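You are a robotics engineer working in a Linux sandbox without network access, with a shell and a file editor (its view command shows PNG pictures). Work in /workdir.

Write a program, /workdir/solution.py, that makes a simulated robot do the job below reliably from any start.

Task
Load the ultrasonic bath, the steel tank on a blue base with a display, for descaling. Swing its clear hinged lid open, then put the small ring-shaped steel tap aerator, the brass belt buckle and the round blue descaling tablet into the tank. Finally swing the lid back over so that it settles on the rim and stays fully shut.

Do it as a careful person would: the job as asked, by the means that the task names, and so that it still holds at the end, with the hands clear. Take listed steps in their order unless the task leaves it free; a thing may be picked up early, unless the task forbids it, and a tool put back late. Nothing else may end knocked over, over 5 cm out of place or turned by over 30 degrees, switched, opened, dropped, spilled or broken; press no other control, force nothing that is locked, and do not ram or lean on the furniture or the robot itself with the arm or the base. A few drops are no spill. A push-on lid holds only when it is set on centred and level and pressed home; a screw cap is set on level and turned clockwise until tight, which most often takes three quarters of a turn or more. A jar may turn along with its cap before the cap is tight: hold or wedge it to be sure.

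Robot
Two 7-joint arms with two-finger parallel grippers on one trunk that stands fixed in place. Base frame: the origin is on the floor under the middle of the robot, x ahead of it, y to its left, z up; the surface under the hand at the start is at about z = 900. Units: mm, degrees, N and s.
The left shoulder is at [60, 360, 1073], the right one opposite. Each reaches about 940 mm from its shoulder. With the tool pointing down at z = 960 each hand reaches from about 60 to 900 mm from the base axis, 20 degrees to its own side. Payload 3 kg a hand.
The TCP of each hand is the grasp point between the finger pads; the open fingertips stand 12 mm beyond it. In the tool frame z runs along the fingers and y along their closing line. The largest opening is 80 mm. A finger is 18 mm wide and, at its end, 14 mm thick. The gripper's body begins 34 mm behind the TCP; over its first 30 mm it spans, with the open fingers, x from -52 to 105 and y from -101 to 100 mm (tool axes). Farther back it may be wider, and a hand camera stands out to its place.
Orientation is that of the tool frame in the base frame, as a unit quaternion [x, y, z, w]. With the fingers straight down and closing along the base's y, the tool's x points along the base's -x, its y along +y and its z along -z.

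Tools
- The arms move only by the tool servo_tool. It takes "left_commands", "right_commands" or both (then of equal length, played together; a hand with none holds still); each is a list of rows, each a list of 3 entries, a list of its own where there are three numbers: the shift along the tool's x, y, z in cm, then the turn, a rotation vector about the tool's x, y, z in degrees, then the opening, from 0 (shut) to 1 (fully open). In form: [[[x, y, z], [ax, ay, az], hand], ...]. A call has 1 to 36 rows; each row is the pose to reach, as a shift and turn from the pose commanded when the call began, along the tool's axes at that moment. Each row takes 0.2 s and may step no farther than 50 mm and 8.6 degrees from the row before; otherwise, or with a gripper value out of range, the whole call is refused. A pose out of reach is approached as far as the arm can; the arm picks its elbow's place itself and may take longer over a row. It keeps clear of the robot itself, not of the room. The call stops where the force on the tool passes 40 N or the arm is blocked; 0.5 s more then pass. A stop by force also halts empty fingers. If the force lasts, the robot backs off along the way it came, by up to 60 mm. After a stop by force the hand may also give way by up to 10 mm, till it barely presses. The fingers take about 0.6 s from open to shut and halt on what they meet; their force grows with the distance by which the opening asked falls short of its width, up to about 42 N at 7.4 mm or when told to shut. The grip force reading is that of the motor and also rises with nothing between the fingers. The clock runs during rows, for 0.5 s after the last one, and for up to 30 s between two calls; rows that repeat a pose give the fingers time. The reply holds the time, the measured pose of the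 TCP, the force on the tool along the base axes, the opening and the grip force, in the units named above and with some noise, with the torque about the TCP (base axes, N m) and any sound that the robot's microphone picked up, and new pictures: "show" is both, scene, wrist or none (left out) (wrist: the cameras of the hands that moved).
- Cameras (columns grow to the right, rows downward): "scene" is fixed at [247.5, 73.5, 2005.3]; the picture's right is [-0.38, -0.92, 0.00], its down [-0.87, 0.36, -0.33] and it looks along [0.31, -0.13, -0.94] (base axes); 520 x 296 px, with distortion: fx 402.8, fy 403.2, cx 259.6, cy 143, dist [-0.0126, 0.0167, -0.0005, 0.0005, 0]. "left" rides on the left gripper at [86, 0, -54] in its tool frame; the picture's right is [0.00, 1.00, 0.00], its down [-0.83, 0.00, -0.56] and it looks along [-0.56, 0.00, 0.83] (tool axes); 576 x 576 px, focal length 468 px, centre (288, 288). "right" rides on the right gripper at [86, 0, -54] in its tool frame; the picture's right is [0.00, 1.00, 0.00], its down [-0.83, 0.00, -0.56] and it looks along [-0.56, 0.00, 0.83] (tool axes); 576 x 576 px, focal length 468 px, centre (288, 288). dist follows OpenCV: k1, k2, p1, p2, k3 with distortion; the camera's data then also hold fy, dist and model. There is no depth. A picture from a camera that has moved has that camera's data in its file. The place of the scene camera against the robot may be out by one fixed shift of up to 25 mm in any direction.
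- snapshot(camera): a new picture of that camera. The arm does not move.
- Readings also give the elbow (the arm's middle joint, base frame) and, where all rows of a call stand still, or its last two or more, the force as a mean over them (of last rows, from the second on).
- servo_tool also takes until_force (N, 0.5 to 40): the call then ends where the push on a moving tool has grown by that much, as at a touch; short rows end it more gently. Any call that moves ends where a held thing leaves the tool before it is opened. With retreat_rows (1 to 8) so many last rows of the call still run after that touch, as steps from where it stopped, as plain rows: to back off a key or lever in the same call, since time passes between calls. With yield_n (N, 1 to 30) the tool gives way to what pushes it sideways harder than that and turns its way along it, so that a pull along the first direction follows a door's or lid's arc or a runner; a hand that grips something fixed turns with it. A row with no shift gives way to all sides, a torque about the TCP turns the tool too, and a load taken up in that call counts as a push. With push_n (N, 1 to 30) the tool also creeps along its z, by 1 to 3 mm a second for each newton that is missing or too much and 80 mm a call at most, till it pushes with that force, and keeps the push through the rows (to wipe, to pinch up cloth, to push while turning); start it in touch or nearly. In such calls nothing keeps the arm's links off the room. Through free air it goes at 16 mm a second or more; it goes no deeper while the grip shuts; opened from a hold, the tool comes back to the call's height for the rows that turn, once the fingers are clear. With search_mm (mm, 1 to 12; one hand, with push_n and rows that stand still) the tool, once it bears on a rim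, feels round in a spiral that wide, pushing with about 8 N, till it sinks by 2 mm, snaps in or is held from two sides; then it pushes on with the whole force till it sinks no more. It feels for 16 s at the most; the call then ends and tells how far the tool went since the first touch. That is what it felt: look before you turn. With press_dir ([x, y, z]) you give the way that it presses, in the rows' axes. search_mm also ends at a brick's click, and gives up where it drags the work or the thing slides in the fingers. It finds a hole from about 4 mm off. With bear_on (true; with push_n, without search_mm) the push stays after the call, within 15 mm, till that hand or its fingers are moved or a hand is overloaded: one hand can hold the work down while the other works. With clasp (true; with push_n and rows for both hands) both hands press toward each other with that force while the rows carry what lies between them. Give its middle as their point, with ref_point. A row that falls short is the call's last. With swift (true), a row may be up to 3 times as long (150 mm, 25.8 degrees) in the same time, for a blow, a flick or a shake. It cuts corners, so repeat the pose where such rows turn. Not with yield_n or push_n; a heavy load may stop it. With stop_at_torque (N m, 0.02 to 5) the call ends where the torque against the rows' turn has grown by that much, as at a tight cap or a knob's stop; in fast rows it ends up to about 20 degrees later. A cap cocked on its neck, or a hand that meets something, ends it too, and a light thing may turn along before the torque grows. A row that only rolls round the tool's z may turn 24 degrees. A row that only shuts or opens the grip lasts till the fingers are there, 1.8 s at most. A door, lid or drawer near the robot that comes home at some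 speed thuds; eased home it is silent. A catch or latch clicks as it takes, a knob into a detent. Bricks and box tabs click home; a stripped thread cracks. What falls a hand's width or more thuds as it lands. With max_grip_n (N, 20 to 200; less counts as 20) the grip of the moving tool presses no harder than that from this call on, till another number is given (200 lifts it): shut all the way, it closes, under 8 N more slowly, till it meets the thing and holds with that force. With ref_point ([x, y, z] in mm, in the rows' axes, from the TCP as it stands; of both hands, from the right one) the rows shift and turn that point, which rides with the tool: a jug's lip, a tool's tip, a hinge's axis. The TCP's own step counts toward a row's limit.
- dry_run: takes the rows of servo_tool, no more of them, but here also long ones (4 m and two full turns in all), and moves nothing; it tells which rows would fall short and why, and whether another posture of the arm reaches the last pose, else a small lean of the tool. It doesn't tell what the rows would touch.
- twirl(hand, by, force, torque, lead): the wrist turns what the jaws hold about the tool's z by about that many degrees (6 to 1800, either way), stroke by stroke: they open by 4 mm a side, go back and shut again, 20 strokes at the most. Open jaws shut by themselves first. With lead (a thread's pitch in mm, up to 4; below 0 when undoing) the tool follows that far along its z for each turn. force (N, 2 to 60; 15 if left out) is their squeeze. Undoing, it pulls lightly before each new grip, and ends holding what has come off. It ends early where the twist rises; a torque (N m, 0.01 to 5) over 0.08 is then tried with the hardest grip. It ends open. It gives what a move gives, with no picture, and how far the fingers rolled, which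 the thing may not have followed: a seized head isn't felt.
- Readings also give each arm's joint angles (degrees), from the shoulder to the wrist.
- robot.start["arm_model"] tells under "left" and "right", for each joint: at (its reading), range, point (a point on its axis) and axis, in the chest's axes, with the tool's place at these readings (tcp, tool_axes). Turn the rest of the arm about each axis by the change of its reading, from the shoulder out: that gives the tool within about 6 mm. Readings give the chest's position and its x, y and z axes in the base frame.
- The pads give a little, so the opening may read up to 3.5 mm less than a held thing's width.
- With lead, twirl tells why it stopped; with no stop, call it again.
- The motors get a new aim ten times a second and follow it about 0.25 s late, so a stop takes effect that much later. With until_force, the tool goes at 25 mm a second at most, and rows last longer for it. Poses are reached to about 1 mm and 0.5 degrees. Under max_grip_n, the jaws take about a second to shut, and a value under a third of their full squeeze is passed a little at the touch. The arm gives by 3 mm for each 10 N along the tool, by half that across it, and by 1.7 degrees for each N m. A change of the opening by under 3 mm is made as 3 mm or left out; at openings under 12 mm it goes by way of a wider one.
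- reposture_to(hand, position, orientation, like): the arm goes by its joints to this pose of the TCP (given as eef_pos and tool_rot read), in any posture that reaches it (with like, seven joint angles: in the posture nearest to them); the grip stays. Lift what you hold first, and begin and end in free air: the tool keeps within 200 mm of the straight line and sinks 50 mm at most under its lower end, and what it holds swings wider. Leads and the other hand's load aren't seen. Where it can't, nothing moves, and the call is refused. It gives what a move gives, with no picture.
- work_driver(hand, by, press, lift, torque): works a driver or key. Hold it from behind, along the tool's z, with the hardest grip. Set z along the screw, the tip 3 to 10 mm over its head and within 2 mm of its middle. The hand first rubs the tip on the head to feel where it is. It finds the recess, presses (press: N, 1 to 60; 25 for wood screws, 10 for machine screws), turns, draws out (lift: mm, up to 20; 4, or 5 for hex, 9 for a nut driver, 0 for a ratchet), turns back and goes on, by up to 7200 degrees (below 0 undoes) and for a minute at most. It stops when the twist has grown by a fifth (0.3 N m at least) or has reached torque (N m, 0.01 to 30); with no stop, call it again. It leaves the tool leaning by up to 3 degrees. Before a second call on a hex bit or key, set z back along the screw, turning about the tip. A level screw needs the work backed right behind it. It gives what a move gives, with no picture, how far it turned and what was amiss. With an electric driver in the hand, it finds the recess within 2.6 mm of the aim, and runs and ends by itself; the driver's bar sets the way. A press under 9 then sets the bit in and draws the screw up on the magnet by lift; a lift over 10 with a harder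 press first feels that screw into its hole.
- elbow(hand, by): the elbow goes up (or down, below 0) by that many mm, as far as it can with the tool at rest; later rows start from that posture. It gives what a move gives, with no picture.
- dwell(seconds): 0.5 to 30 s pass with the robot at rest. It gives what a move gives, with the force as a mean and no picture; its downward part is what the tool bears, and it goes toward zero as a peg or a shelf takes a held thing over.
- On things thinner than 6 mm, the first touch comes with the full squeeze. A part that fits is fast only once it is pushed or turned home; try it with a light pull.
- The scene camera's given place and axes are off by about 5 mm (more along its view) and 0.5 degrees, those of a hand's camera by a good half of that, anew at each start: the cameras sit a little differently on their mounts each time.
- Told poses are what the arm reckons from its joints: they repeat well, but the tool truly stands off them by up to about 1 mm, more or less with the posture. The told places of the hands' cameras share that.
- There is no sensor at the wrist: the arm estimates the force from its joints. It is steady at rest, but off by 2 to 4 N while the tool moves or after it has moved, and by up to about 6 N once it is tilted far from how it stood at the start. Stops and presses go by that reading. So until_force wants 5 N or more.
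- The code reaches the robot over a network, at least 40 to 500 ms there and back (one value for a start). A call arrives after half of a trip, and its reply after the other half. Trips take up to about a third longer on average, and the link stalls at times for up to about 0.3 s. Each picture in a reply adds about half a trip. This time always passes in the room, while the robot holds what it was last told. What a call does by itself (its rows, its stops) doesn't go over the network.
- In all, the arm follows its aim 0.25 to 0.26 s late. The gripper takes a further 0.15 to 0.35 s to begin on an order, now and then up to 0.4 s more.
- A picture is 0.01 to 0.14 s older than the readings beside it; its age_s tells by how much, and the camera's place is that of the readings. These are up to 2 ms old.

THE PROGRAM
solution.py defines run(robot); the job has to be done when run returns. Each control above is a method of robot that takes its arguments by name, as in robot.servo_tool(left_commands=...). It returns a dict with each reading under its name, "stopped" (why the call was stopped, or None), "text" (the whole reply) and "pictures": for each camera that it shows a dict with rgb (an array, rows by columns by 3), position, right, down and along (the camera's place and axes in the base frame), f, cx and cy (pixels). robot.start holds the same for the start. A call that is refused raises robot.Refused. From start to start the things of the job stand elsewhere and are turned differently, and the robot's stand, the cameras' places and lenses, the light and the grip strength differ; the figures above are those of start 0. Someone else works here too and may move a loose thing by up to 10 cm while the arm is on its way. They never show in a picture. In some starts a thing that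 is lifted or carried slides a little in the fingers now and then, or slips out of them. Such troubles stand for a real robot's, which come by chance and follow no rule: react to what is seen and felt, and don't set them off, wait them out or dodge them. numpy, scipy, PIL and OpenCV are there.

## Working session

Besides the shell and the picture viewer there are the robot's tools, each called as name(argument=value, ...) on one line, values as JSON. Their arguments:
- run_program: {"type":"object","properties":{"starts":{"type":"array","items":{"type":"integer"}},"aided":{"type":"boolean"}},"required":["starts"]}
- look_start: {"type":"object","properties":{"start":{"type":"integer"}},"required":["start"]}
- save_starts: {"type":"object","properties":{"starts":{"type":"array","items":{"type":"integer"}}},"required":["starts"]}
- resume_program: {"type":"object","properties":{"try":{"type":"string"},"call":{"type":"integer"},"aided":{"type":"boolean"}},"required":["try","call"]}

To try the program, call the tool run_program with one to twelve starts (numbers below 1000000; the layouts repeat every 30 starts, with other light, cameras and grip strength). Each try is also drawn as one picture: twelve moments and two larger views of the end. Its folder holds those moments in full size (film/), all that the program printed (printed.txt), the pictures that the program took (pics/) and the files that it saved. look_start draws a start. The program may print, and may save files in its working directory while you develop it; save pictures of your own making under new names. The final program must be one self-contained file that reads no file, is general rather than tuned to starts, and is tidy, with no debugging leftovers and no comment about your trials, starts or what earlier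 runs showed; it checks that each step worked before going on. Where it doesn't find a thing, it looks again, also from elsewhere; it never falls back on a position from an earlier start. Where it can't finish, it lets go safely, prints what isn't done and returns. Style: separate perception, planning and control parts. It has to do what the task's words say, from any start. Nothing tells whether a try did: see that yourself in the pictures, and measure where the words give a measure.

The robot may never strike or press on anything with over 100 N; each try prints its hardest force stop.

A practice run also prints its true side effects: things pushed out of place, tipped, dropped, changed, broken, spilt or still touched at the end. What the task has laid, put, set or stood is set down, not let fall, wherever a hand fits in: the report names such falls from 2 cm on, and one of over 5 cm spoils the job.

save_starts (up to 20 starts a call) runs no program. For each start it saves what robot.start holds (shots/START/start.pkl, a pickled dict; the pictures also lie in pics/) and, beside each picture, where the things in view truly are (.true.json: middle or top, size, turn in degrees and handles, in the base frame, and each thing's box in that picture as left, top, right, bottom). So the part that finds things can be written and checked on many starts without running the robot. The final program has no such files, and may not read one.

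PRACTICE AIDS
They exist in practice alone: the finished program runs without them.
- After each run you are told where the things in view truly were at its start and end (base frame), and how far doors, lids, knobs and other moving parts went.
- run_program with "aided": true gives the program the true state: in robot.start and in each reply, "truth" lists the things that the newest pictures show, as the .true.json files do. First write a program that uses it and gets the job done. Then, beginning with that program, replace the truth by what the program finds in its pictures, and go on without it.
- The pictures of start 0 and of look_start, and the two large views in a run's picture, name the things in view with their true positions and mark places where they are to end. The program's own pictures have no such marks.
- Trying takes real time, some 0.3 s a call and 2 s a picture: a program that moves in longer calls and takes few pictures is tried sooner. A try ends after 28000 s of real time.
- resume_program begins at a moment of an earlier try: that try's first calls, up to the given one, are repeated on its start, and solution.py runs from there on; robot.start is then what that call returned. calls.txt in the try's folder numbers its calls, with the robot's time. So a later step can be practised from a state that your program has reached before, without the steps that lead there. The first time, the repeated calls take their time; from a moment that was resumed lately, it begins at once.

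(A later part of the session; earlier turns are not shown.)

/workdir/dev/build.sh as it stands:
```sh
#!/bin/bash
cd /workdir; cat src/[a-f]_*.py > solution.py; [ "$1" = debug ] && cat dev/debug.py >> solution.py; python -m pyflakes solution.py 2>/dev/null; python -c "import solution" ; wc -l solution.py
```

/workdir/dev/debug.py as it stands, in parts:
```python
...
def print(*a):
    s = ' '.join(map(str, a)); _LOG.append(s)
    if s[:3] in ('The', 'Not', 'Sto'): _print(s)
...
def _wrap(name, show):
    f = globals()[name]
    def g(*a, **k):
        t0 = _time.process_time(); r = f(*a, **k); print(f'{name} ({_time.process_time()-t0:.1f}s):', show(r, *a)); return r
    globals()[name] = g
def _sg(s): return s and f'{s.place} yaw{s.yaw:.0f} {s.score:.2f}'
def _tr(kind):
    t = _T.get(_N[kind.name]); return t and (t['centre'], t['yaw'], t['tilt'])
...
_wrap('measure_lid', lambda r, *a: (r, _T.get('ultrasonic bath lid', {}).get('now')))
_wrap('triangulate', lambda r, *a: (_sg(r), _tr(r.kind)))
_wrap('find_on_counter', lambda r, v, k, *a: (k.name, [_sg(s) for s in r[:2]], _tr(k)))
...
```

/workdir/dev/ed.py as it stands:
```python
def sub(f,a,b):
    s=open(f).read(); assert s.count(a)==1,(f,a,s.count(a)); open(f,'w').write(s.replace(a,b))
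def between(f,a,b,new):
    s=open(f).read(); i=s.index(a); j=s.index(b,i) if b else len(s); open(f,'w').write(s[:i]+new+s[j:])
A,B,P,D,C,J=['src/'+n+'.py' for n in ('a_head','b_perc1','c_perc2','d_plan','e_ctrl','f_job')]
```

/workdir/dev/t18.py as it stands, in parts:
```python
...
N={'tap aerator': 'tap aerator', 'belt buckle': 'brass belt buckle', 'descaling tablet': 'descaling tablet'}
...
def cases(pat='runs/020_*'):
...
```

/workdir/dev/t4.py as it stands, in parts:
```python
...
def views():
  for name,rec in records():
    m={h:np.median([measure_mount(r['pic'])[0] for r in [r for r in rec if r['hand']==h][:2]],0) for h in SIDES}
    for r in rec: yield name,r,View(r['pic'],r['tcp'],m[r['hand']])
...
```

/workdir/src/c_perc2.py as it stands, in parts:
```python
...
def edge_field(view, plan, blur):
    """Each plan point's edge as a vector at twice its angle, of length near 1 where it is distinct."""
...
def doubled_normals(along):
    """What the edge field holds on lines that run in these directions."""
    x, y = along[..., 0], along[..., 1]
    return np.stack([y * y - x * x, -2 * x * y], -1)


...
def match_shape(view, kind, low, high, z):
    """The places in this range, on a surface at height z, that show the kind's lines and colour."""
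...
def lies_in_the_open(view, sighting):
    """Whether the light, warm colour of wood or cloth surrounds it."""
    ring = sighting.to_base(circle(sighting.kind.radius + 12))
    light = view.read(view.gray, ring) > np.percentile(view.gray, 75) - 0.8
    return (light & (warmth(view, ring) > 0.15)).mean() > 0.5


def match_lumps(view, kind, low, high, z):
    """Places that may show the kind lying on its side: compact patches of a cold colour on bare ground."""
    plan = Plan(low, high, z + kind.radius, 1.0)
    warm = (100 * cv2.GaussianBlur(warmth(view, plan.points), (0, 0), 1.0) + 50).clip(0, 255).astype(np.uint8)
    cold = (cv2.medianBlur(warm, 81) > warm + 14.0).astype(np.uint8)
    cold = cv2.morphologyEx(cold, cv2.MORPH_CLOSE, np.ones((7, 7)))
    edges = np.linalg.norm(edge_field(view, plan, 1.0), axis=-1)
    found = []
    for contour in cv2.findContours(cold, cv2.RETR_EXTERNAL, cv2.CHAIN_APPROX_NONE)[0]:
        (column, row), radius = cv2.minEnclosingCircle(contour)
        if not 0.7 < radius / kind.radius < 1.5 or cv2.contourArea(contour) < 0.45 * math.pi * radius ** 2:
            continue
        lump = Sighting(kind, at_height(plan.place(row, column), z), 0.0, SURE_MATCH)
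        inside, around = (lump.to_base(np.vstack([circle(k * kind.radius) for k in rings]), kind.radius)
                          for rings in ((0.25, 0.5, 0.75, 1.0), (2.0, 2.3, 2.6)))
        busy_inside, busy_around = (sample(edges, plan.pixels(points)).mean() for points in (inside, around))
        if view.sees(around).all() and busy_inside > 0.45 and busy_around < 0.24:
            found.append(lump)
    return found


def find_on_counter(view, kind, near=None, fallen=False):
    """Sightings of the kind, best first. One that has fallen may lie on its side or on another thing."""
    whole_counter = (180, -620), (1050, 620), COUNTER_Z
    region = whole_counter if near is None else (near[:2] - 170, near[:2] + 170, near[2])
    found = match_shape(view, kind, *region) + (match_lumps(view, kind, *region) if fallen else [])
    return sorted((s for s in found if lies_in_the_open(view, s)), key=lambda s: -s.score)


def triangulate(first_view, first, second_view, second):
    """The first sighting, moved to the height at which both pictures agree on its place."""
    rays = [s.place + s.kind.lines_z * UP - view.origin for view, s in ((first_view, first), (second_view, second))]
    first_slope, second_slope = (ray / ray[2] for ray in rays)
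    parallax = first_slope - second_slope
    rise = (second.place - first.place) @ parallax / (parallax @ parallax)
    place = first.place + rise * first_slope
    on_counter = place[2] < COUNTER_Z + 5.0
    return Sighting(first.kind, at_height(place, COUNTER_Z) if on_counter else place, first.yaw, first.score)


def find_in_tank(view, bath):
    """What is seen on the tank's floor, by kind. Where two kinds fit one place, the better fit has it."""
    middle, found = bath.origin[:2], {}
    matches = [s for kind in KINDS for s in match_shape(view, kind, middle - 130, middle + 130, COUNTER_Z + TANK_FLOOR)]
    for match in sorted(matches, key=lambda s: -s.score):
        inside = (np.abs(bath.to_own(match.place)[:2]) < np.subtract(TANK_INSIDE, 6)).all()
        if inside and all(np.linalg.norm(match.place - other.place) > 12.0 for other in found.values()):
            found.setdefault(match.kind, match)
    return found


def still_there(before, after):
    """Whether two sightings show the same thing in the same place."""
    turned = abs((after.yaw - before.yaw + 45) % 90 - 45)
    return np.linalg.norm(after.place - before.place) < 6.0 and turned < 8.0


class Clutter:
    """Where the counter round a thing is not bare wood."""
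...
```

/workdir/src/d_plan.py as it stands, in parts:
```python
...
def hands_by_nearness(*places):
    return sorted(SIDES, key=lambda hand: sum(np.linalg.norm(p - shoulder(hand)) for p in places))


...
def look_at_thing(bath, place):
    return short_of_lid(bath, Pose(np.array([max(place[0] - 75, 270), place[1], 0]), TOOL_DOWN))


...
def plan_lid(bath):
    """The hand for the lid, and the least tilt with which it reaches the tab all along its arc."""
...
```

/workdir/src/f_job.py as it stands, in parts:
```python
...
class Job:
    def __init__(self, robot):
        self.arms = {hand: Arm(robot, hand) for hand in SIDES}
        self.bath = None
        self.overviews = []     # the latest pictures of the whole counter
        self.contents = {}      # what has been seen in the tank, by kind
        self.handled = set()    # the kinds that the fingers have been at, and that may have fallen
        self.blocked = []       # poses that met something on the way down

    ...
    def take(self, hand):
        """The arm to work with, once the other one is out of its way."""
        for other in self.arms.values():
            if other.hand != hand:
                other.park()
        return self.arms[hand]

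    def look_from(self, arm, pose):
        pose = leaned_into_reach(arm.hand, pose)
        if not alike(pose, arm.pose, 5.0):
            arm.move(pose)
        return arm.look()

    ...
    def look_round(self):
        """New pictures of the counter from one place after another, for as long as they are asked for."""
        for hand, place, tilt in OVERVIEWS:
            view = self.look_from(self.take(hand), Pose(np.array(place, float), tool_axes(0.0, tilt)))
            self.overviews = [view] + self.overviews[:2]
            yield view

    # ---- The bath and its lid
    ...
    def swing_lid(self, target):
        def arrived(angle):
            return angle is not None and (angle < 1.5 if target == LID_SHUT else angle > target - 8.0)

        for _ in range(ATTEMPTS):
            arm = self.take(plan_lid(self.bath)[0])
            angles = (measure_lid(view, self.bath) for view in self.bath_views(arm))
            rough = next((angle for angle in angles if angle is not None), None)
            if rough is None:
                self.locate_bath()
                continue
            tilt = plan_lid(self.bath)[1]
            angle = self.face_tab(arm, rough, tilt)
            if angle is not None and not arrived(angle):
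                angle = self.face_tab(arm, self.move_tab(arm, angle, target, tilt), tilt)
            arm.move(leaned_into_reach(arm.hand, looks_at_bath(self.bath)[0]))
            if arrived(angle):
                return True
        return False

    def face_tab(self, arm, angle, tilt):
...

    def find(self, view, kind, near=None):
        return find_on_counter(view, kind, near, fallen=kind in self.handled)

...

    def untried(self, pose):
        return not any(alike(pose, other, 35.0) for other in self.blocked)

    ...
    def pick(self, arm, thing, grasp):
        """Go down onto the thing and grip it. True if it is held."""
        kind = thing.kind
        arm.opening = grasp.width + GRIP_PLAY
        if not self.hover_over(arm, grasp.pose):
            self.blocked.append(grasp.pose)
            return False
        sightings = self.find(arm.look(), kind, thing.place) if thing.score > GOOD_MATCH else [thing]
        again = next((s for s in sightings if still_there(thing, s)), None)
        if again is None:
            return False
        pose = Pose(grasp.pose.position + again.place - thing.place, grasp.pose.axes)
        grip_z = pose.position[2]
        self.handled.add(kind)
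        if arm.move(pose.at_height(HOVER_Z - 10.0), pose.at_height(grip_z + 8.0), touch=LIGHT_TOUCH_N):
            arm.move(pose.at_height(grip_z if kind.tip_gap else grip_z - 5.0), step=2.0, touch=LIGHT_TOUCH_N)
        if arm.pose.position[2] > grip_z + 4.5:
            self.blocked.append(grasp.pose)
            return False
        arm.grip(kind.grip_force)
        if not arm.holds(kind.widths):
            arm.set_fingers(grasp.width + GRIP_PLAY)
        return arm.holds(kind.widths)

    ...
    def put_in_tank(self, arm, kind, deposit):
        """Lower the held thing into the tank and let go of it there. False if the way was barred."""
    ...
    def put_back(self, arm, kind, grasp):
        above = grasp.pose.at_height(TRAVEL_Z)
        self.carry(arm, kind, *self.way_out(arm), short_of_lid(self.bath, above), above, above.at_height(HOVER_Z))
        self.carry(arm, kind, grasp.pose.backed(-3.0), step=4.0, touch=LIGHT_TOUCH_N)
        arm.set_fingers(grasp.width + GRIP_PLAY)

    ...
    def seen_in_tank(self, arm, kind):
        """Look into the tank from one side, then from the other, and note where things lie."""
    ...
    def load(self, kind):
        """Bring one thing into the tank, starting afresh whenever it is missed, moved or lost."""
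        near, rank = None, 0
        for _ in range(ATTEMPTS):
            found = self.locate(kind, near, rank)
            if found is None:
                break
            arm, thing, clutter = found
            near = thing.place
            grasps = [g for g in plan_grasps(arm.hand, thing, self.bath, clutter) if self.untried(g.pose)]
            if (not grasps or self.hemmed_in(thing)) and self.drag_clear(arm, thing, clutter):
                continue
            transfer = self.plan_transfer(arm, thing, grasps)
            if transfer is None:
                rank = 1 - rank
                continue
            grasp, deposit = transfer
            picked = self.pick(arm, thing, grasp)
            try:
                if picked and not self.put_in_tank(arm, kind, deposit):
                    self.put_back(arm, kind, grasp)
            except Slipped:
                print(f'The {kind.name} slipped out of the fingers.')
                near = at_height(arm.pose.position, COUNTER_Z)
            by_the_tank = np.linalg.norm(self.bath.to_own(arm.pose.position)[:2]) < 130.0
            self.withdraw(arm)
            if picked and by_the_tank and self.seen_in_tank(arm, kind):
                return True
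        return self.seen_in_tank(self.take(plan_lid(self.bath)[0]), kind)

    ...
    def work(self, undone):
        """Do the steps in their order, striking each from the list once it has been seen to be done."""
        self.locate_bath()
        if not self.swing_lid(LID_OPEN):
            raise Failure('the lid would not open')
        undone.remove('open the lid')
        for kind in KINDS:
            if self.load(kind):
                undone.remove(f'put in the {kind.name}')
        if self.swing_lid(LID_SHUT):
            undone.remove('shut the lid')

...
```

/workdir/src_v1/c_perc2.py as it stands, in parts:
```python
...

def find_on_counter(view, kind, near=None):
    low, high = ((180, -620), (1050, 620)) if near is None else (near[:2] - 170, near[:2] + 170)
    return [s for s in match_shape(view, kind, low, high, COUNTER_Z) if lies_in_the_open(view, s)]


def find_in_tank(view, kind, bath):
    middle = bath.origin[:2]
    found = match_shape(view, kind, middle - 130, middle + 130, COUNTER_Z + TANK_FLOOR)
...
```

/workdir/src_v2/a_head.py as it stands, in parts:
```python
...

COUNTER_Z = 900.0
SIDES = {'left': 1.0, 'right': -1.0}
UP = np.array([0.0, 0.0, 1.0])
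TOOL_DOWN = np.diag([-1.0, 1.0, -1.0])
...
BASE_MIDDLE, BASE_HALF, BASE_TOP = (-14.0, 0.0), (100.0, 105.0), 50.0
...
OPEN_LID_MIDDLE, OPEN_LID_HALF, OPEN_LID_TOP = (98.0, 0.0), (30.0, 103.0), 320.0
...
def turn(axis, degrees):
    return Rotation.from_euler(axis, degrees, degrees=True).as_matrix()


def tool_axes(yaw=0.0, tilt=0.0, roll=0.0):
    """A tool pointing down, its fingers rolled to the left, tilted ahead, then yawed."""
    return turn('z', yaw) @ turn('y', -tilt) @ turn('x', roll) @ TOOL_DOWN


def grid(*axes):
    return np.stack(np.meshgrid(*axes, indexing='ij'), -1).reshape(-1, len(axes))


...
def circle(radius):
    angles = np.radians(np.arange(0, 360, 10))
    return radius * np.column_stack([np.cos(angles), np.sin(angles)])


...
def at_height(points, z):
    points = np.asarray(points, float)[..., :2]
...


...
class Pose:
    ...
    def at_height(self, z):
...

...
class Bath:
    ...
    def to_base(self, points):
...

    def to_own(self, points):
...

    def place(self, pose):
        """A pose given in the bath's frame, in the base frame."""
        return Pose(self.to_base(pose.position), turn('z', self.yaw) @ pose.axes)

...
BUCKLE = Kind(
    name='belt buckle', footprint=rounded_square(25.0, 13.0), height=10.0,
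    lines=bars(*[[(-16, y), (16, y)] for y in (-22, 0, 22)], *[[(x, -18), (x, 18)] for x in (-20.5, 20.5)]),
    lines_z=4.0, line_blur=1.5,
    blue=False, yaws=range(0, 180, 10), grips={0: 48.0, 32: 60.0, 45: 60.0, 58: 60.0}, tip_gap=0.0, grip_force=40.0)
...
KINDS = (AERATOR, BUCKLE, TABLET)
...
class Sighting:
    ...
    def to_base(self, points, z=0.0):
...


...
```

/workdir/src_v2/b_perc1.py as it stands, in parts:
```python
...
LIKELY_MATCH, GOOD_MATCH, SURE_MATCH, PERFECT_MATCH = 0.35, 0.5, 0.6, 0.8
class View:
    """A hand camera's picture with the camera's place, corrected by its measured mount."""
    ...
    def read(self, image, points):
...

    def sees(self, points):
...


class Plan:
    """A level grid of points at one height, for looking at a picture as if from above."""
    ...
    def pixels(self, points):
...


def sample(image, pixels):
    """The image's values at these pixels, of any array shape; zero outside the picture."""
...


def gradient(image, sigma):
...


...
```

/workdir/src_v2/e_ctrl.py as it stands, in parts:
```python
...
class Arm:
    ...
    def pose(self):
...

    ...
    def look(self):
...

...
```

View /workdir/view/m.jpg

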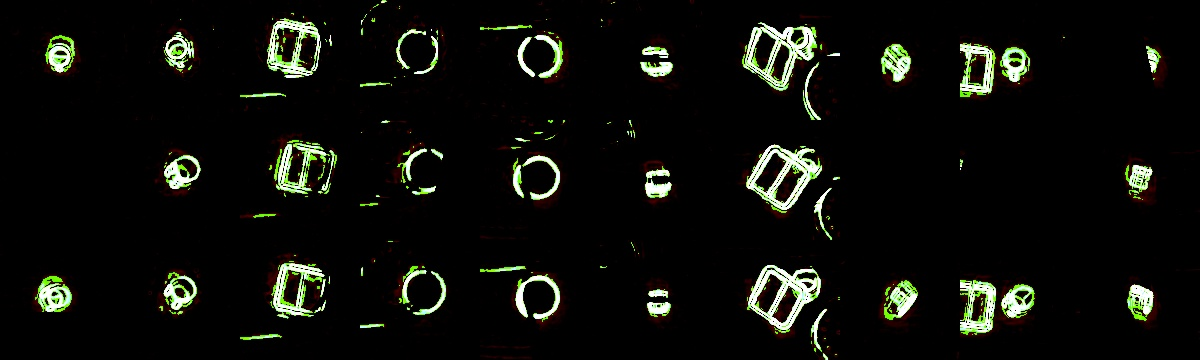

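```bash
cd /workdir && cat > dev/e11.py <<'EOF'
import sys; sys.path.insert(0,'dev')
from ed import *
sub(A,'COUNTER_Z = 900.0\n','COUNTER_Z = 900.0\nCOUNTER_RANGE = (180.0, -620.0), (1050.0, 620.0)\n')
between(P,'def match_lumps','def triangulate','''def find_on_counter(view, kind, near=None):
    """Sightings of the kind, all over the counter or round a given place and at its height; best first."""
    region = (*COUNTER_RANGE, COUNTER_Z) if near is None else (near[:2] - 170, near[:2] + 170, near[2])
    return sorted((s for s in match_shape(view, kind, *region) if lies_in_the_open(view, s)), key=lambda s: -s.score)


''')
sub(P,'def find_in_tank','''def fresh_patches(before, after, kind):
    """Patches of the kind's size with edges that an earlier picture from the same place lacks."""
    plan = Plan(*COUNTER_RANGE, COUNTER_Z + kind.lines_z, 1.0)
    old, new = (np.max([np.linalg.norm(gradient(colour, 0.8), axis=-1)
                        for colour in cv2.split(view.read(view.log, plan.points))], 0) for view in (before, after))
    seen = cv2.erode((before.sees(plan.points) & after.sees(plan.points)).astype(np.uint8), np.ones((9, 9)))
    fresh = seen * (new - 1.5 * cv2.dilate(old, np.ones((3, 3))) > 0.06)
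    fresh = cv2.morphologyEx(fresh, cv2.MORPH_CLOSE, np.ones((5, 5)))
    for contour in cv2.findContours(fresh, cv2.RETR_EXTERNAL, cv2.CHAIN_APPROX_NONE)[0]:
        (column, row), sides, angle = cv2.minAreaRect(contour)
        misfit = np.abs(np.divide(sides, np.ptp(kind.footprint) + 3.0) - 1.0).max()
        patch = Sighting(kind, at_height(plan.place(row, column), COUNTER_Z), -angle, LIKELY_MATCH * (1.0 - misfit))
        if misfit < 0.4 and after.sees(patch.to_base(circle(kind.radius + 8.0), kind.lines_z)).all():
            yield patch


def find_newcomer(earlier, later, kind, bath):
    """A rough sighting of what has turned up beside the bath between two surveys, however it lies; or None."""
    found = [(after, patch) for before, after in zip(earlier, later) for patch in fresh_patches(before, after, kind)
             if not bath.covers(patch.place)]
    if not found:
        return None
    view, patch = max(found, key=lambda entry: entry[1].score)
    same = [(v, p) for v, p in found if v is not view and np.linalg.norm(p.place - patch.place) < 25.0]
    if not same:
        return patch
    return triangulate(view, patch, *max(same, key=lambda entry: np.linalg.norm(entry[0].origin - view.origin)))


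def find_in_tank''')
sub(A,'''    def place(self, pose):''','''    def covers(self, point):
        """Whether the point lies within the base's outline or behind it, as far back as the open lid."""
        x, y, _ = self.to_own(point)
        return BASE_MIDDLE[0] - BASE_HALF[0] < x < OPEN_LID_MIDDLE[0] + OPEN_LID_HALF[0] and abs(y) < BASE_HALF[1]

    def place(self, pose):''')
EOF
python dev/e11.py && dev/build.sh && cat > dev/t20.py <<'EOF'
import sys; sys.path.insert(0,'dev')
from t18 import *
import time
B={'090':(750,80),'096':(700,30),'102':(750,-20),'095':(800,-20)}
for d,i,k,ref,new,t,close in cases():
    bath=Bath(*B[d.replace('t','0')],0); c=np.array(t['centre'])
    s=find_newcomer(ref,new,k,bath)
    n=[sum(np.linalg.norm(p.place[:2]-c[:2])<25 for p in fresh_patches(a,b,k)) for a,b in zip(ref,new)] if not s or np.linalg.norm(s.place[:2]-c[:2])>3 else ''
    sh=[q for q in find_on_counter(close,k,at_height(c,s.place[2] if s else 900)) if np.linalg.norm(q.place[:2]-c[:2])<20]
    print(d,i,k.name[:3],int(c[2]-900),int(t['tilt']),'|',s and (f'{(s.place-c)[:2]} z{s.place[2]-900:.0f}'+(f" yaw{(s.yaw-t['yaw']+45)%90-45:.0f}" if k is BUCKLE else '')),n and np.array(n),'| shape',sh and f'{sh[0].score:.2f}')
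EOF
time python dev/t20.py
```

```text
1199 solution.py
102 9 tap 9 179 | [1.  0.5] z0  | shape 0.94
102 13 tap 8 180 | [0.8 2.4] z0  | shape 0.87
102 18 tap 8 180 | [6.2 0.3] z0 [1 0 1] | shape 0.84
102 22 tap 8 0 | [ 2.8 -2.5] z0 [1 0 0] | shape 0.83
102 26 tap 8 0 | [2.3 0.8] z0  | shape 0.91
102 32 tap 24 0 | [ 5.8 -0.2] z6 [1 1 1] | shape []
102 36 tap 24 0 | [7.8 0.9] z6 [1 1 1] | shape []
102 46 bel 5 2 | [3.8 1.4] z0 yaw0 [1 1 1] | shape 0.82
102 50 bel 5 3 | [4.8 0.9] z0 yaw-0 [1 1 1] | shape 0.88
102 54 bel 20 175 | [2.1 2.3] z14 yaw5 [1 1 1] | shape 0.88
102 58 bel 4 0 | [4.8 0.2] z0 yaw-0 [1 0 1] | shape 0.67
102 68 des 24 0 | None [0 0 0] | shape 0.84
102 72 des 8 0 | [3.3 1. ] z0 [1 1 1] | shape 0.94
102 76 des 9 3 | [4.2 0.4] z0 [1 1 1] | shape 0.92
t90 10 tap 11 90 | [-1.   2.2] z0  | shape []
t90 14 tap 11 90 | [-0.7  4.5] z0 [0 1 1] | shape []
t90 18 tap 11 90 | [-1.3  1.7] z0  | shape []
t90 22 tap 13 90 | [-5.1  2.1] z0 [1 1 0] | shape []
t90 26 tap 12 90 | [-2.6  1.2] z0  | shape []
t90 41 bel 4 0 | [-5.4 -2.2] z0 yaw1 [1 1 1] | shape 0.72
t90 45 bel 4 0 | [-2.1  5.9] z0 yaw1 [0 1 0] | shape 0.88
t90 49 bel 20 0 | [-1.4  1.1] z17 yaw-2  | shape 0.73
t90 53 bel 10 158 | [ 2.5 -5.1] z11 yaw-1 [1 1 1] | shape 0.82
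t90 65 des 24 0 | [-1.   1.8] z9  | shape []
t90 69 des 8 0 | [ 62.8 -59.3] z0 [0 0 0] | shape 0.93
t90 73 des 9 3 | [-6.   0.9] z7 [1 0 1] | shape 0.94
t95 11 tap 12 26 | [-1.4 -3.7] z0 [0 1 0] | shape 0.67
t95 16 tap 11 90 | [-2.3  3.7] z0 [1 0 0] | shape []
t95 20 tap 8 0 | [-8.   5.4] z8 [1 0 1] | shape 0.82
t95 24 tap 10 180 | [-3.6  0.5] z6 [1 1 1] | shape 0.91
t95 28 tap 11 90 | [-4.8 -1.6] z8 [0 1 1] | shape []
t95 32 tap 24 0 | [-7.8  1.3] z21 [1 0 1] | shape 0.78
t95 36 tap 8 0 | [-4.6  2.8] z9 [1 1 0] | shape 0.82
t95 46 bel 4 0 | [ 3.4 -2.1] z0 yaw1 [0 1 1] | shape 0.89
t95 50 bel 4 0 | [-2.7 -0.5] z9 yaw-2  | shape 0.88
t95 54 bel 5 176 | [-0.1  0.1] z7 yaw1  | shape 0.93
t95 58 bel 5 176 | [-6.2 -1.1] z17 yaw-5 [1 1 1] | shape 0.82
t95 68 des 8 0 | None [0 0 0] | shape 0.93
t95 72 des 8 0 | None [0 0 0] | shape 0.94
t95 76 des 24 0 | [-2.8  5.6] z13 [1 1 1] | shape 0.90
t96 9 tap 10 180 | [3.4 2.1] z0 [1 1 1] | shape 0.91
t96 13 tap 11 90 | [-1.2 -0.3] z0  | shape []
t96 17 tap 12 90 | [ 1.5 -1. ] z0  | shape 0.53
t96 21 tap 11 90 | [2.1 0.2] z0  | shape []
t96 25 tap 11 90 | [-1.9 -3.6] z7 [1 0 1] | shape []
t96 29 tap 8 180 | [-3.9  0.1] z0 [1 1 1] | shape 0.75
t96 33 tap 11 90 | [ 1.1 -0.7] z0  | shape []
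t96 44 bel 4 0 | [2.8 2.3] z0 yaw-1 [1 0 1] | shape 0.87
t96 48 bel 5 3 | [ 0.3 -2.2] z0 yaw-1  | shape 0.81
t96 52 bel 5 3 | [ 2.5 -0.9] z0 yaw0  | shape 0.82
t96 56 bel 12 25 | [-0.5 -0.4] z7 yaw-17  | shape 0.59
t96 66 des 10 0 | None [0 0 0] | shape 0.93
t96 70 des 24 0 | [1.7 0.3] z13  | shape []
t96 74 des 10 180 | [4.8 3.2] z0 [1 1 0] | shape 0.93
real	1m55.436s
user	1m44.197s
sys	0m7.217s
```

```bash
cd /workdir && cat > dev/t21.py <<'EOF'
import sys; sys.path.insert(0,'dev')
from t18 import *
def sharpness(view, plan):
    colours = cv2.split(view.read(view.log, plan.points))
    return np.max([np.linalg.norm(gradient(colour, 0.8), axis=-1) for colour in colours], 0)
def centre(view, thing, thr, grow, wid, zmid):
    kind=thing.kind
    plan = Plan(thing.place[:2] - 70, thing.place[:2] + 70, thing.place[2] + zmid, 1.0)
    edges = np.tanh((sharpness(view, plan)/thr)**2).astype(np.float32)
    r = np.linalg.norm(grid(np.arange(-45,46),np.arange(-45,46)),axis=1).reshape(91,91)
    R=kind.radius+grow
    disc, ring = (r<R), (r>=R)&(r<R+wid)
    contrast = cv2.filter2D(edges,-1,(disc/disc.sum()-ring/ring.sum()).astype(np.float32))
    contrast[np.linalg.norm(plan.points[...,:2]-thing.place[:2],axis=-1)>16]=-1
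    row,col=np.unravel_index(contrast.argmax(),contrast.shape)
    return plan.place(row,col),contrast.max()
C=[]
for d,i,k,ref,new,t,close in cases():
    if 10<t['tilt']<170: C.append((d+str(i),k,t,close))
for r,idx in (('016_start37',None),('014_start39',None),('017_start39',None),('019_start64',None)):
    for i,v in enumerate(pickle.load(open(f'runs/{r}/views.pkl','rb'))):
        for k in KINDS:
            t=v['truth'].get(N[k.name]); w=View(v['pic'],v['tcp'],v['mount'])
            if t and 10<t['tilt']<170 and t['centre'][2]<930 and v['tcp'][2]<1125 and w.sees(np.array(t['centre'])+at_height(circle(35),0)).all(): C.append((r+str(i),k,t,w))
print(len(C))
rng=np.random.default_rng(0); off=rng.normal(0,4,(len(C),3))
for thr in (.06,.12):
  for grow in (1,3):
    for wid in (5,10):
      for zmid in (11,):
        E=[]
        for (n,k,t,w),o in zip(C,off):
            c=np.array(t['centre']); p,s=centre(w,Sighting(k,at_height(c+o,900),0,0),thr,grow,wid,zmid); E.append((*(p-c[:2]),np.linalg.norm(p-c[:2]),s))
        E=np.array(E); print(thr,grow,wid,zmid,'mean',E[:,:2].mean(0),'err',np.percentile(E[:,2],[50,90,100]),'contrast',(100*np.percentile(E[:,3],[0,10,50])).round(),[(C[j][0],C[j][1].name[:3]) for j in np.argsort(-E[:,2])[:3]])
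EOF
time python dev/t21.py
```

```text
48
0.06 1 5 11 mean [-2.7  1.8] err [ 6.5 10.7 17.3] contrast [21. 31. 40.] [('t9053', 'bel'), ('t9511', 'tap'), ('017_start3927', 'tap')]
0.06 1 10 11 mean [-1.8  1.2] err [ 4.8  8.  13.4] contrast [24. 36. 48.] [('t9511', 'tap'), ('t9014', 'tap'), ('017_start3927', 'tap')]
0.06 3 5 11 mean [-1.7  1.1] err [ 3.9  7.3 14. ] contrast [23. 34. 44.] [('t9511', 'tap'), ('t9014', 'tap'), ('t9625', 'tap')]
0.06 3 10 11 mean [-2.1  0.5] err [ 2.4  5.7 12.1] contrast [24. 39. 49.] [('t9511', 'tap'), ('019_start6419', 'bel'), ('019_start6441', 'bel')]
0.12 1 5 11 mean [-2.2  0.6] err [ 4.5  7.9 12.5] contrast [20. 29. 36.] [('t9511', 'tap'), ('016_start3716', 'tap'), ('t9528', 'tap')]
0.12 1 10 11 mean [-1.5  0.5] err [ 3.2  5.4 10.7] contrast [23. 33. 45.] [('t9511', 'tap'), ('019_start6419', 'bel'), ('019_start6418', 'bel')]
0.12 3 5 11 mean [-1.1  0.4] err [ 2.5  4.6 13. ] contrast [22. 30. 40.] [('t9511', 'tap'), ('019_start6419', 'bel'), ('t9014', 'tap')]
0.12 3 10 11 mean [-1.3  0. ] err [1.8 5.3 9. ] contrast [22. 32. 49.] [('019_start6419', 'bel'), ('019_start6418', 'bel'), ('019_start6441', 'bel')]
real	0m10.877s
user	0m9.096s
sys	0m1.319s
```

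```bash
cd /workdir && sed -i 's/for thr in (.06,.12):/for thr in (.12,.18):/; s/for grow in (1,3):/for grow in (3,4.5):/; s/for wid in (5,10):/for wid in (8,14):/; s/^print(len(C))/C=[c for c in C if c[1] is AERATOR]; print(len(C))/' dev/t21.py && python dev/t21.py
```

```text
36
0.12 3 8 11 mean [-0.1  0.6] err [1.3 2.8 4.8] contrast [35. 40. 48.] [('t9511', 'tap'), ('017_start398', 'tap'), ('017_start3927', 'tap')]
0.12 3 14 11 mean [-0.   0.5] err [1.  2.5 4.8] contrast [39. 44. 53.] [('t9511', 'tap'), ('t9026', 'tap'), ('t9621', 'tap')]
0.12 4.5 8 11 mean [-0.   0.3] err [1.6 2.3 4. ] contrast [35. 39. 50.] [('016_start377', 'tap'), ('t9511', 'tap'), ('016_start379', 'tap')]
0.12 4.5 14 11 mean [0.1 0.3] err [1.6 2.8 4.2] contrast [37. 43. 51.] [('t9528', 'tap'), ('016_start377', 'tap'), ('t9026', 'tap')]
0.18 3 8 11 mean [-0.   0.6] err [1.5 3.  4.6] contrast [21. 29. 41.] [('t9014', 'tap'), ('017_start398', 'tap'), ('017_start3927', 'tap')]
0.18 3 14 11 mean [0.1 0.3] err [1.5 2.7 4.4] contrast [24. 34. 43.] [('t9014', 'tap'), ('t9026', 'tap'), ('t9621', 'tap')]
0.18 4.5 8 11 mean [0.1 0.2] err [1.6 2.6 4. ] contrast [21. 30. 41.] [('016_start377', 'tap'), ('t9014', 'tap'), ('t9511', 'tap')]
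0.18 4.5 14 11 mean [0.2 0.2] err [1.8 2.9 4.4] contrast [22. 32. 41.] [('t9014', 'tap'), ('t9528', 'tap'), ('016_start377', 'tap')]
```

```bash
cd /workdir && cat > dev/e12.py <<'EOF'
import sys; sys.path.insert(0,'dev')
from ed import *
between(P,'def fresh_patches','def find_in_tank','''def sharpness(view, plan):
    colours = cv2.split(view.read(view.log, plan.points))
    return np.max([np.linalg.norm(gradient(colour, 0.8), axis=-1) for colour in colours], 0)


def fresh_patches(before, after, kind):
    """Rough sightings: patches of the kind's size whose edges an earlier picture from the same place lacks."""
    plan = Plan(*COUNTER_RANGE, COUNTER_Z + kind.lines_z, 1.0)
    seen = cv2.erode((before.sees(plan.points) & after.sees(plan.points)).astype(np.uint8), np.ones((9, 9)))
    fresh = sharpness(after, plan) - 1.5 * cv2.dilate(sharpness(before, plan), np.ones((3, 3))) > 0.05
    fresh = cv2.morphologyEx(seen * fresh, cv2.MORPH_CLOSE, np.ones((5, 5)))
    for contour in cv2.findContours(fresh, cv2.RETR_EXTERNAL, cv2.CHAIN_APPROX_NONE)[0]:
        (column, row), sides, angle = cv2.minAreaRect(contour)
        fit = 1.0 - np.abs(np.divide(sides, np.ptp(kind.footprint) + 4.0) - 1.0).max()
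        patch = Sighting(kind, at_height(plan.place(row, column), COUNTER_Z), -angle, fit)
        if fit > 0.6 and after.sees(patch.to_base(circle(kind.radius + 8.0), kind.lines_z)).all():
            yield patch


def find_newcomer(earlier, later, kind, bath):
    """What has turned up outside the bath between two surveys, however it lies; or None."""
    patches = (patch for before, after in zip(earlier, later) for patch in fresh_patches(before, after, kind))
    return max((p for p in patches if not bath.covers(p.place)), key=lambda p: p.score, default=None)


def centre_on_edges(view, thing):
    """The sighting moved to the middle of the nearest patch of edges of its size; None without one."""
    plan = Plan(thing.place[:2] - 80, thing.place[:2] + 80, thing.place[2] + 0.7 * thing.kind.height, 1.0)
    steps = np.arange(-50.0, 51.0)
    beyond = np.hypot(*np.meshgrid(steps, steps)) - thing.kind.radius - 3.5
    inside, around = beyond < 0.0, (beyond >= 0.0) & (beyond < 12.0)
    edges = np.tanh((sharpness(view, plan) / 0.12) ** 2)
    contrast = cv2.filter2D(edges, -1, inside / inside.sum() - around / around.sum())
    contrast[np.linalg.norm(plan.points[..., :2] - thing.place[:2], axis=-1) > 18.0] = 0.0
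    place = plan.place(*np.unravel_index(contrast.argmax(), contrast.shape))
    sighting = Sighting(thing.kind, at_height(place, thing.place[2]), thing.yaw, float(contrast.max()))
    return sighting if sighting.score > 0.15 else None


def see_again(view, thing, fallen):
    """A new sighting close to an earlier one; or None. A fallen thing may not show its usual outline."""
    found = match_shape(view, thing.kind, thing.place[:2] - 80, thing.place[:2] + 80, thing.place[2])
    best = max((s for s in found if np.linalg.norm(s.place - thing.place) < 20.0), key=lambda s: s.score, default=None)
    return centre_on_edges(view, thing) if fallen and (best is None or best.score < SURE_MATCH) else best


''')
sub(P,'on_counter = place[2] < COUNTER_Z + 5.0','on_counter = place[2] < COUNTER_Z + 7.0')
sub(J,'''        self.overviews = []     # the latest pictures of the whole counter
''','''        self.first_survey = []  # pictures of the counter before anything was picked up
''')
sub(J,'''            view = self.look_from(self.take(hand), Pose(np.array(place, float), tool_axes(0.0, tilt)))
            self.overviews = [view] + self.overviews[:2]
            yield view
''','''            yield self.look_from(self.take(hand), Pose(np.array(place, float), tool_axes(0.0, tilt)))

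    def survey(self):
        return list(itertools.islice(self.look_round(), 3))
''')
between(J,'    def find(self','    def untried(self','''    def look_at(self, place, rank):
        """The nearer (rank 0) or the farther arm, and its close picture of this place."""
        arm = self.take(hands_by_nearness(place, self.bath.origin)[rank])
        return arm, self.look_from(arm, look_at_thing(self.bath, place))

    def spot_near(self, kind, place, rank):
        """Look closely round a place, and move over to what shows there."""
        for _ in range(3):
            arm, view = self.look_at(place, rank)
            thing = next(iter(find_on_counter(view, kind, place)), None)
            if thing is None or np.linalg.norm(thing.place - place) < 40.0:
                return (arm, view, thing) if thing and thing.score > SURE_MATCH else None
            place = thing.place
        return None

    def spot_fallen(self, kind, rank):
        """Look for what is new on the counter."""
        newcomer = find_newcomer(self.first_survey, self.survey(), kind, self.bath)
        if newcomer is None:
            return None
        arm, view = self.look_at(newcomer.place, rank)
        thing = see_again(view, newcomer, fallen=True)
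        return (arm, view, thing) if thing else None

    def searches(self, kind, near, rank):
        """The outcome of one search after another, from the quickest to the widest."""
        if near is not None:
            yield self.spot_near(kind, near, rank)
        if kind in self.handled:
            yield self.spot_fallen(kind, rank)
        known = [s for view in self.first_survey for s in find_on_counter(view, kind)]
        if known:
            yield self.spot_near(kind, max(known, key=lambda s: s.score).place, rank)
        for view in self.look_round():
            yield from (self.spot_near(kind, s.place, rank) for s in find_on_counter(view, kind)[:2])

    def locate(self, kind, near, rank):
        """The arm that is to fetch the thing, its sighting from close by and the clutter round it; or None."""
        for arm, view, thing in filter(None, self.searches(kind, near, rank)):
            thing = self.measure_height(arm, view, thing) if kind in self.handled else thing
            return arm, thing, Clutter(view, thing)
        return None

    def measure_height(self, arm, view, thing):
        """A second look, from beside the first, shows whether the thing lies on top of another."""
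        beside = Pose(arm.pose.position + (0.0, -math.copysign(120.0, thing.place[1]), 0.0), arm.pose.axes)
        other = self.look_from(arm, beside)
        again = see_again(other, thing, fallen=True)
        return triangulate(view, thing, other, again) if again else thing

''')
between(J,'        sightings = self.find(arm.look()','''        pose = Pose(grasp.pose.position + again''','''        again = see_again(arm.look(), thing, fallen=kind in self.handled)
        if again is None or not still_there(thing, again):
            return False
''')
sub(J,'''        undone.remove('open the lid')
''','''        undone.remove('open the lid')
        self.first_survey = self.survey()
''')
sub(J,'''        near, rank = None, 0
''','''        near, rank, let_go_inside = None, 0, False
''')
between(J,'''            try:
                if picked and not''','''            except Slipped:''','''            try:
                let_go_inside = picked and self.put_in_tank(arm, kind, deposit)
                if picked and not let_go_inside:
                    self.put_back(arm, kind, grasp)
''')
sub(J,'''            if found is None:
                break
''','''            if found is None:
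                return let_go_inside or self.seen_in_tank(self.take(plan_lid(self.bath)[0]), kind)
            let_go_inside = False
''')
sub(J,'''                return True
        return self.seen_in_tank(self.take(plan_lid(self.bath)[0]), kind)
''','''                return True
        return False
''')
sub('dev/debug.py',"_wrap('triangulate',","_wrap('see_again', lambda r, v, t, *a: (_sg(r), _tr(t.kind)))\n_wrap('find_newcomer', lambda r, a, b, k, c: (_sg(r), _tr(k)))\n_wrap('triangulate',")
EOF
python dev/e12.py && dev/build.sh; n=$(grep -n "^LOC tap aerator 1 .-189.7" runs/020_start90/log.txt | cut -d: -f1); sed -n "$n,$((n+95))p" runs/020_start90/log.txt | grep "^LOC\|plan_grasps\|pick<load\|drag\|view" | grep -v hover| sed 's/ q\[[^]]*\] el[0-9]*//; s/array//g' | cut -c1-150
```

```text
1231 solution.py
LOC tap aerator 1 [-189.7  -16.8   12. ] 113.0 90
plan_grasps (0.4s): (72, [(([-22.,  -0.,   0.]), 24.0), (([-37.,  20.,   0.]), 24.0), (([-22.,  10.,   0.]), 24.0)])
  t285 l pick<load n4 [560.3  62.5 927.8] [-22.  -0.  -0.] F[0.3, 0.6, 1.0] w43.8 ["stopped in row 4 (left hand): the force on the tool changed by as 
  view 30
LOC tap aerator 2 [-189.7  -16.8   12. ] 113.0 90
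plan_grasps (0.5s): (77, [(([-22.,  -0.,   0.]), 24.0), (([-7., -0.,  0.]), 24.0), (([-22.,  10.,   0.]), 24.0)])
  t304 l pick<load n4 [558.4  65.4 928.1] [23. -0.  0.] F[1.2, 0.9, 1.3] w43.8 ["stopped in row 4 (left hand): the force on the tool changed by as muc
  view 31
LOC tap aerator 3 [-189.7  -16.8   12. ] 113.0 90
plan_grasps (0.5s): (72, [(([-22.,  -0.,   0.]), 24.0), (([-7., -0.,  0.]), 24.0), (([-22.,  -0.,   0.]), 24.0)])
plan_drags (0.5s): (128, (([55.,  0.,  0.]), ([ 0., -0.,  0.])))
  t320 l drag_clear<load n3 [560.3  64.3 938.6] [0. 0. 0.] F[0.6, 0.3, 1.1] w0.0 
  t322 l drag_clear<load n9 [560.3  63.9 935.7] [0. 0. 0.] F[0.3, 0.3, 1.1] w0.0 ["stopped in row 4 (left hand): the force on the tool changed by as m
  t325 l stroke<drag_clear<load n14 [615.6  63.9 920. ] [-0. -0.  0.] F[0.1, 0.1, 0.9] w0.0 
  t328 l withdraw<drag_clear<load n8 [ 614.6   65.5 1077.8] [-0. -0.  0.] F[1.1, 0.2, 0.1] w0.0 
  t329 l withdraw<drag_clear<load n4 [ 616.5   63.7 1120. ] [0. 0. 0.] F[0.1, 1.6, 0.5] w79.8 
  view 32
LOC tap aerator 4 [-171.7  -13.7    8. ] 58.0 180
plan_grasps (0.3s): (41, [(([13., -0.,  0.]), 24.0), (([13., 10.,  0.]), 24.0), (([13., 20.,  0.]), 24.0)])
  t343 l pick<load n4 [576.   66.5 927.9] [13. -0.  0.] F[0.4, 0.8, 1.3] w43.8 ["stopped in row 4 (left hand): the force on the tool changed by as muc
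  view 33
LOC tap aerator 5 [-171.7  -13.7    8. ] 58.0 180
plan_grasps (0.3s): (40, [(([13., -0.,  0.]), 24.0), (([13., 10.,  0.]), 24.0), (([13., 20.,  0.]), 24.0)])
  t361 l pick<load n4 [577.1  67.8 930.1] [-17.  20.  -0.] F[1.1, 0.7, 1.1] w44.1 ["stopped in row 3 (left hand): the force on the tool changed by as 
  view 34
LOC tap aerator 6 [-171.7  -13.7    8. ] 58.0 180
plan_grasps (0.4s): (42, [(([13., -0.,  0.]), 24.0), (([13., 10.,  0.]), 24.0), (([13., 20.,  0.]), 24.0)])
plan_drags (0.3s): (89, (([ 42.1, -35.4,   0. ]), ([ 0., -0.,  0.])))
  t378 l drag_clear<load n3 [574.7  69.2 938.2] [-0.  0.  0.] F[0.0, 0.8, 0.7] w0.0 
  t380 l drag_clear<load n9 [575.2  69.1 928.2] [ 0. -0.  0.] F[1.0, 0.6, 0.6] w0.0 ["stopped in row 8 (left hand): the force on the tool changed by a
  t384 l stroke<drag_clear<load n14 [616.8  33.5 927.9] [ 0. -0.  0.] F[-0.3, 2.6, 7.1] w0.0 
  t386 l withdraw<drag_clear<load n8 [ 616.6   34.9 1075.4] [ 0. -0.  0.] F[0.9, 0.7, 0.4] w0.0 
  t388 l withdraw<drag_clear<load n4 [ 616.7   33.8 1119.8] [ 0. -0. -0.] F[1.3, -0.2, 0.2] w80.1 
  view 35
  view 36
  view 37
  view 38
  view 39
  view 40
LOC belt buckle 1 [-186.8   18.2    4. ] -70.0 0
plan_grasps (0.2s): (43, [(([20., -0.,  0.]), 48.0), (([20., 10.,  0.]), 48.0), (([ 20., -10.,   0.]), 48.0)])
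```

```bash
cd /workdir && python - <<'EOF'
import re,glob,numpy as np,ast
S={}
for f in glob.glob('runs/01[279]_*/log.txt'):
    L=open(f).read().split('\n')
    for i,l in enumerate(L):
        if l.startswith('plan_grasps'):
            p=next(x for x in L[i::-1] if x.startswith('find_on_counter'))
            m=re.search(r"\('(.*?)', \['.*?(\d\.\d\d)'",p)
            if m: S.setdefault(m[1],[]).append(float(m[2]))
for k,v in S.items(): print(k,len(v),sorted(v)[:8])
EOF
```

```text
tap aerator 29 [0.73, 0.79, 0.81, 0.81, 0.82, 0.82, 0.83, 0.84]
belt buckle 37 [0.54, 0.61, 0.65, 0.69, 0.71, 0.71, 0.74, 0.74]
descaling tablet 43 [0.86, 0.88, 0.88, 0.88, 0.89, 0.89, 0.89, 0.9]
```

```bash
cd /workdir && python - <<'EOF'
import re,glob,numpy as np,ast
for f in sorted(glob.glob('runs/01[2479]_*/log.txt')):
    L=open(f).read().split('\n')
    for i,l in enumerate(L):
        if l.startswith("find_on_counter") and 'belt' in l and L[i-1].startswith('  view') and re.search(r'locate|pick',L[i-2]) and 'look_round' not in L[i-2]:
            m=re.search(r"\['.*?(\d\.\d\d)'",l)
            if m and float(m[1])<.75: print(f[5:16],L[i-1],re.search(r'[a-z_<]{6,}',L[i-2])[0][:24],l[38:150])
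EOF
```

```text
012_start33   view 14 pick<load , ['[424. -41. 900.] yaw9 0.73', '[405.5  14.5 900. ] yaw87 0.37'], ([425.0, -43.0, 904.0], -170.0, 0))
012_start35   view 11 look_from<locate<load , ['[607.   8. 900.] yaw135 0.71'], ([604.0, 9.0, 904.0], -46.0, 0))
012_start35   view 12 pick<load , ['[604.   9. 900.] yaw132 0.71'], ([604.0, 9.0, 904.0], -46.0, 0))
014_start38   view 13 pick<load , ['[504. 200. 900.] yaw8 0.70', '[503.5 223.  900. ] yaw4 0.40'], ([505.0, 201.0, 904.0], 8.0, 0))
014_start38   view 14 look_from<locate<load , ['[509.2 176.9 900. ] yaw16 0.71'], ([508.0, 180.0, 904.0], 16.0, 0))
014_start39   view 39 look_from<locate<load , ['[ 586. -543.  900.] yaw170 0.60'], ([515.0, 103.0, 904.0], -118.0, 0))
014_start39   view 40 pick<load , ['[ 574. -521.  900.] yaw165 0.61'], ([515.0, 103.0, 904.0], -118.0, 0))
014_start39   view 41 look_from<locate<load , ['[ 584.5 -544.   900. ] yaw171 0.60'], ([515.0, 103.0, 904.0], -118.0, 0))
014_start39   view 42 look_from<locate<load , ['[ 585.5 -542.   900. ] yaw173 0.60'], ([515.0, 103.0, 904.0], -118.0, 0))
014_start39   view 44 look_from<locate<load , ['[ 541. -383.  900.] yaw92 0.38', '[ 583.5 -382.   900. ] yaw89 0.36'], ([515.0, 103.0, 904.0], -118.0, 0))
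014_start42   view 13 look_from<locate<load , ['[ 375.  -146.5  900. ] yaw27 0.63'], ([378.0, -148.0, 904.0], -151.0, 0))
014_start42   view 14 pick<load , ['[ 376. -148.  900.] yaw30 0.71'], ([378.0, -148.0, 904.0], -151.0, 0))
014_start42   view 15 look_from<locate<load , ['[ 373.9 -149.7  900. ] yaw24 0.69'], ([377.0, -151.0, 904.0], -154.0, 0))
014_start42   view 16 pick<load , ['[ 374.4 -151.2  900. ] yaw28 0.73'], ([377.0, -151.0, 904.0], -154.0, 0))
014_start43   view 13 pick<load , ['[551.5 235.  900. ] yaw126 0.73'], ([552.0, 234.0, 904.0], -53.0, 0))
014_start43   view 14 look_from<locate<load , ['[546.4 164.4 900. ] yaw146 0.72'], ([545.0, 165.0, 904.0], -35.0, 0))
017_start38   view 13 hover_over<pick<load , ['[503.5 199.5 900. ] yaw8 0.70'], ([505.0, 201.0, 904.0], 8.0, 0))
017_start39   view 23 look_from<locate<load , ['[ 585. -542.  900.] yaw174 0.58'], ([515.0, 103.0, 904.0], -118.0, 0))
017_start40   view 15 look_from<locate<load , ['[461.2 -61.1 900. ] yaw144 0.65'], ([460.0, -60.0, 906.0], -38.0, 3))
017_start45   view 13 look_from<locate<load , ['[684.  212.5 900. ] yaw121 0.74'], ([685.0, 211.0, 904.0], -57.0, 0))
017_start45   view 14 hover_over<pick<load , ['[685.  211.5 900. ] yaw122 0.73'], ([685.0, 211.0, 904.0], -57.0, 0))
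017_start45   view 15 look_from<locate<load , ['[612.3 235.3 900. ] yaw164 0.74'], ([612.0, 234.0, 904.0], -16.0, 0))
017_start46   view 12 look_from<locate<load , ['[708.5 286.  900. ] yaw137 0.71', '[670. 161. 900.] yaw9 0.54'], ([707.0, 283.0, 904.0], 136.0, 0))
019_start61   view 10 look_from<locate<load , ['[558. 163. 900.] yaw13 0.74'], ([559.0, 162.0, 904.0], 18.0, 0))
019_start63   view 11 hover_over<pick<load , ['[423. -43. 900.] yaw10 0.73', '[406.   14.5 900. ] yaw96 0.54'], ([425.0, -43.0, 904.0], -170.0, 0))
019_start64   view 10 look_from<locate<load , ['[599. 267. 900.] yaw149 0.74'], ([599.0, 266.0, 904.0], -31.0, 0))
019_start64   view 12 look_from<locate<load , ['[543.5  37.1 900. ] yaw152 0.51'], ([538.0, 43.0, 911.0], -29.0, 157))
019_start64   view 13 look_from<locate<load , ['[543.5  41.1 900. ] yaw152 0.58'], ([538.0, 43.0, 911.0], -29.0, 157))
019_start64   view 17 look_from<locate<load , ['[543.5  41.5 900. ] yaw152 0.60'], ([538.0, 43.0, 911.0], -29.0, 157))
019_start64   view 18 look_from<measure_height , ['[542.   44.5 900. ] yaw158 0.54'], ([538.0, 43.0, 911.0], -29.0, 157))
019_start64   view 20 look_from<locate<load , ['[543.5  41.5 900. ] yaw152 0.55'], ([538.0, 43.0, 911.0], -29.0, 157))
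019_start64   view 24 look_from<locate<load , ['[542.5  41.5 900. ] yaw150 0.52'], ([538.0, 43.0, 911.0], -29.0, 157))
019_start64   view 26 look_from<locate<load , ['[544.  41. 900.] yaw152 0.54'], ([538.0, 43.0, 911.0], -29.0, 157))
019_start64   view 28 look_from<locate<load , ['[543.  40. 900.] yaw151 0.57'], ([538.0, 43.0, 911.0], -29.0, 157))
019_start64   view 34 look_from<locate<load , ['[ 585.  -493.5  900. ] yaw174 0.59'], ([538.0, 43.0, 911.0], -29.0, 157))
019_start65   view 12 look_from<locate<load , ['[602.    9.5 900. ] yaw133 0.61'], ([604.0, 9.0, 904.0], -46.0, 0))
019_start65   view 13 hover_over<pick<load , ['[604.    7.5 900. ] yaw138 0.60'], ([604.0, 9.0, 904.0], -46.0, 0))
019_start70   view 12 hover_over<pick<load , ['[ 310. -135.  900.] yaw90 0.74'], ([311.0, -137.0, 904.0], -90.0, 0))
019_start71   view 15 hover_over<pick<load , ['[436.  -16.1 900. ] yaw90 0.65'], ([435.0, -17.0, 905.0], 91.0, 2))
019_start71   view 18 hover_over<pick<load , ['[436.  -17.1 900. ] yaw90 0.72', '[454.5 -16.6 900. ] yaw102 0.50'], ([435.0, -17.0, 905.0], 91.0, 2))
019_start72   view 11 look_from<locate<load , ['[ 378. -148.  900.] yaw26 0.69'], ([378.0, -148.0, 904.0], -151.0, 0))
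019_start72   view 12 hover_over<pick<load , ['[ 379.  -147.5  900. ] yaw27 0.69'], ([378.0, -148.0, 904.0], -151.0, 0))
019_start79   view 11 hover_over<pick<load , ['[678. 283. 900.] yaw5 0.74'], ([677.0, 282.0, 904.0], -174.0, 0))
```

```bash
cd /workdir && cat > dev/t22.py <<'EOF'
import sys; sys.path.insert(0,'dev')
from t18 import *
ims=[]
for r,i,c in (('019_start65',12,(604,9)),('019_start65',13,(604,9)),('014_start42',13,(378,-148)),('019_start72',12,(378,-148)),('017_start45',13,(685,211)),('014_start39',39,(586,-543)),('019_start64',34,(585,-493)),('017_start46',0,(636,-515))):
    v=pickle.load(open(f'runs/{r}/views.pkl','rb'))[i]; w=View(v['pic'],v['tcp'],v['mount']); c=np.array(c,float)
    s=max(match_shape(w,BUCKLE,c-60,c+60,900.),key=lambda s:s.score)
    plan=Plan(c-45,c+45,904,0.5); im=np.ascontiguousarray(w.read(w.rgb,plan.points)[...,::-1])
    p1=Plan(c-45,c+45,904,1.0); e=edge_field(w,p1,1.5); R=turn('z',s.yaw)[:2,:2].T
    fits=[(sample(e,p1.pixels(p@R+s.place[:2]))*doubled_normals(a@R)).sum(-1).mean() for p,a in BUCKLE.lines]
    print(r,i,round(s.score,2),np.round(100*np.array(fits)))
    im2=im.copy()
    for p,a in BUCKLE.lines:
        for q in plan.pixels(p@R+s.place[:2]): cv2.circle(im2,tuple(np.round(q).astype(int).tolist()),0,(0,0,255))
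    ims.append(np.vstack([im[::-1,::-1],im2[::-1,::-1]]))
cv2.imwrite('view/m.jpg',np.hstack(ims))
EOF
python dev/t22.py
```

```text
019_start65 12 0.61 [65. 65. 61. 57. 76.]
019_start65 13 0.62 [76. 55. 72. 69. 68.]
014_start42 13 0.63 [83. 70. 87. 77. 51.]
019_start72 12 0.69 [90. 79. 90. 59. 71.]
017_start45 13 0.74 [79. 72. 73. 72. 87.]
014_start39 39 0.6 [67. 55. 76. 74. 55.]
019_start64 34 0.59 [72. 55. 69. 70. 53.]
017_start46 0 0.63 [75. 58. 64. 85. 58.]
```

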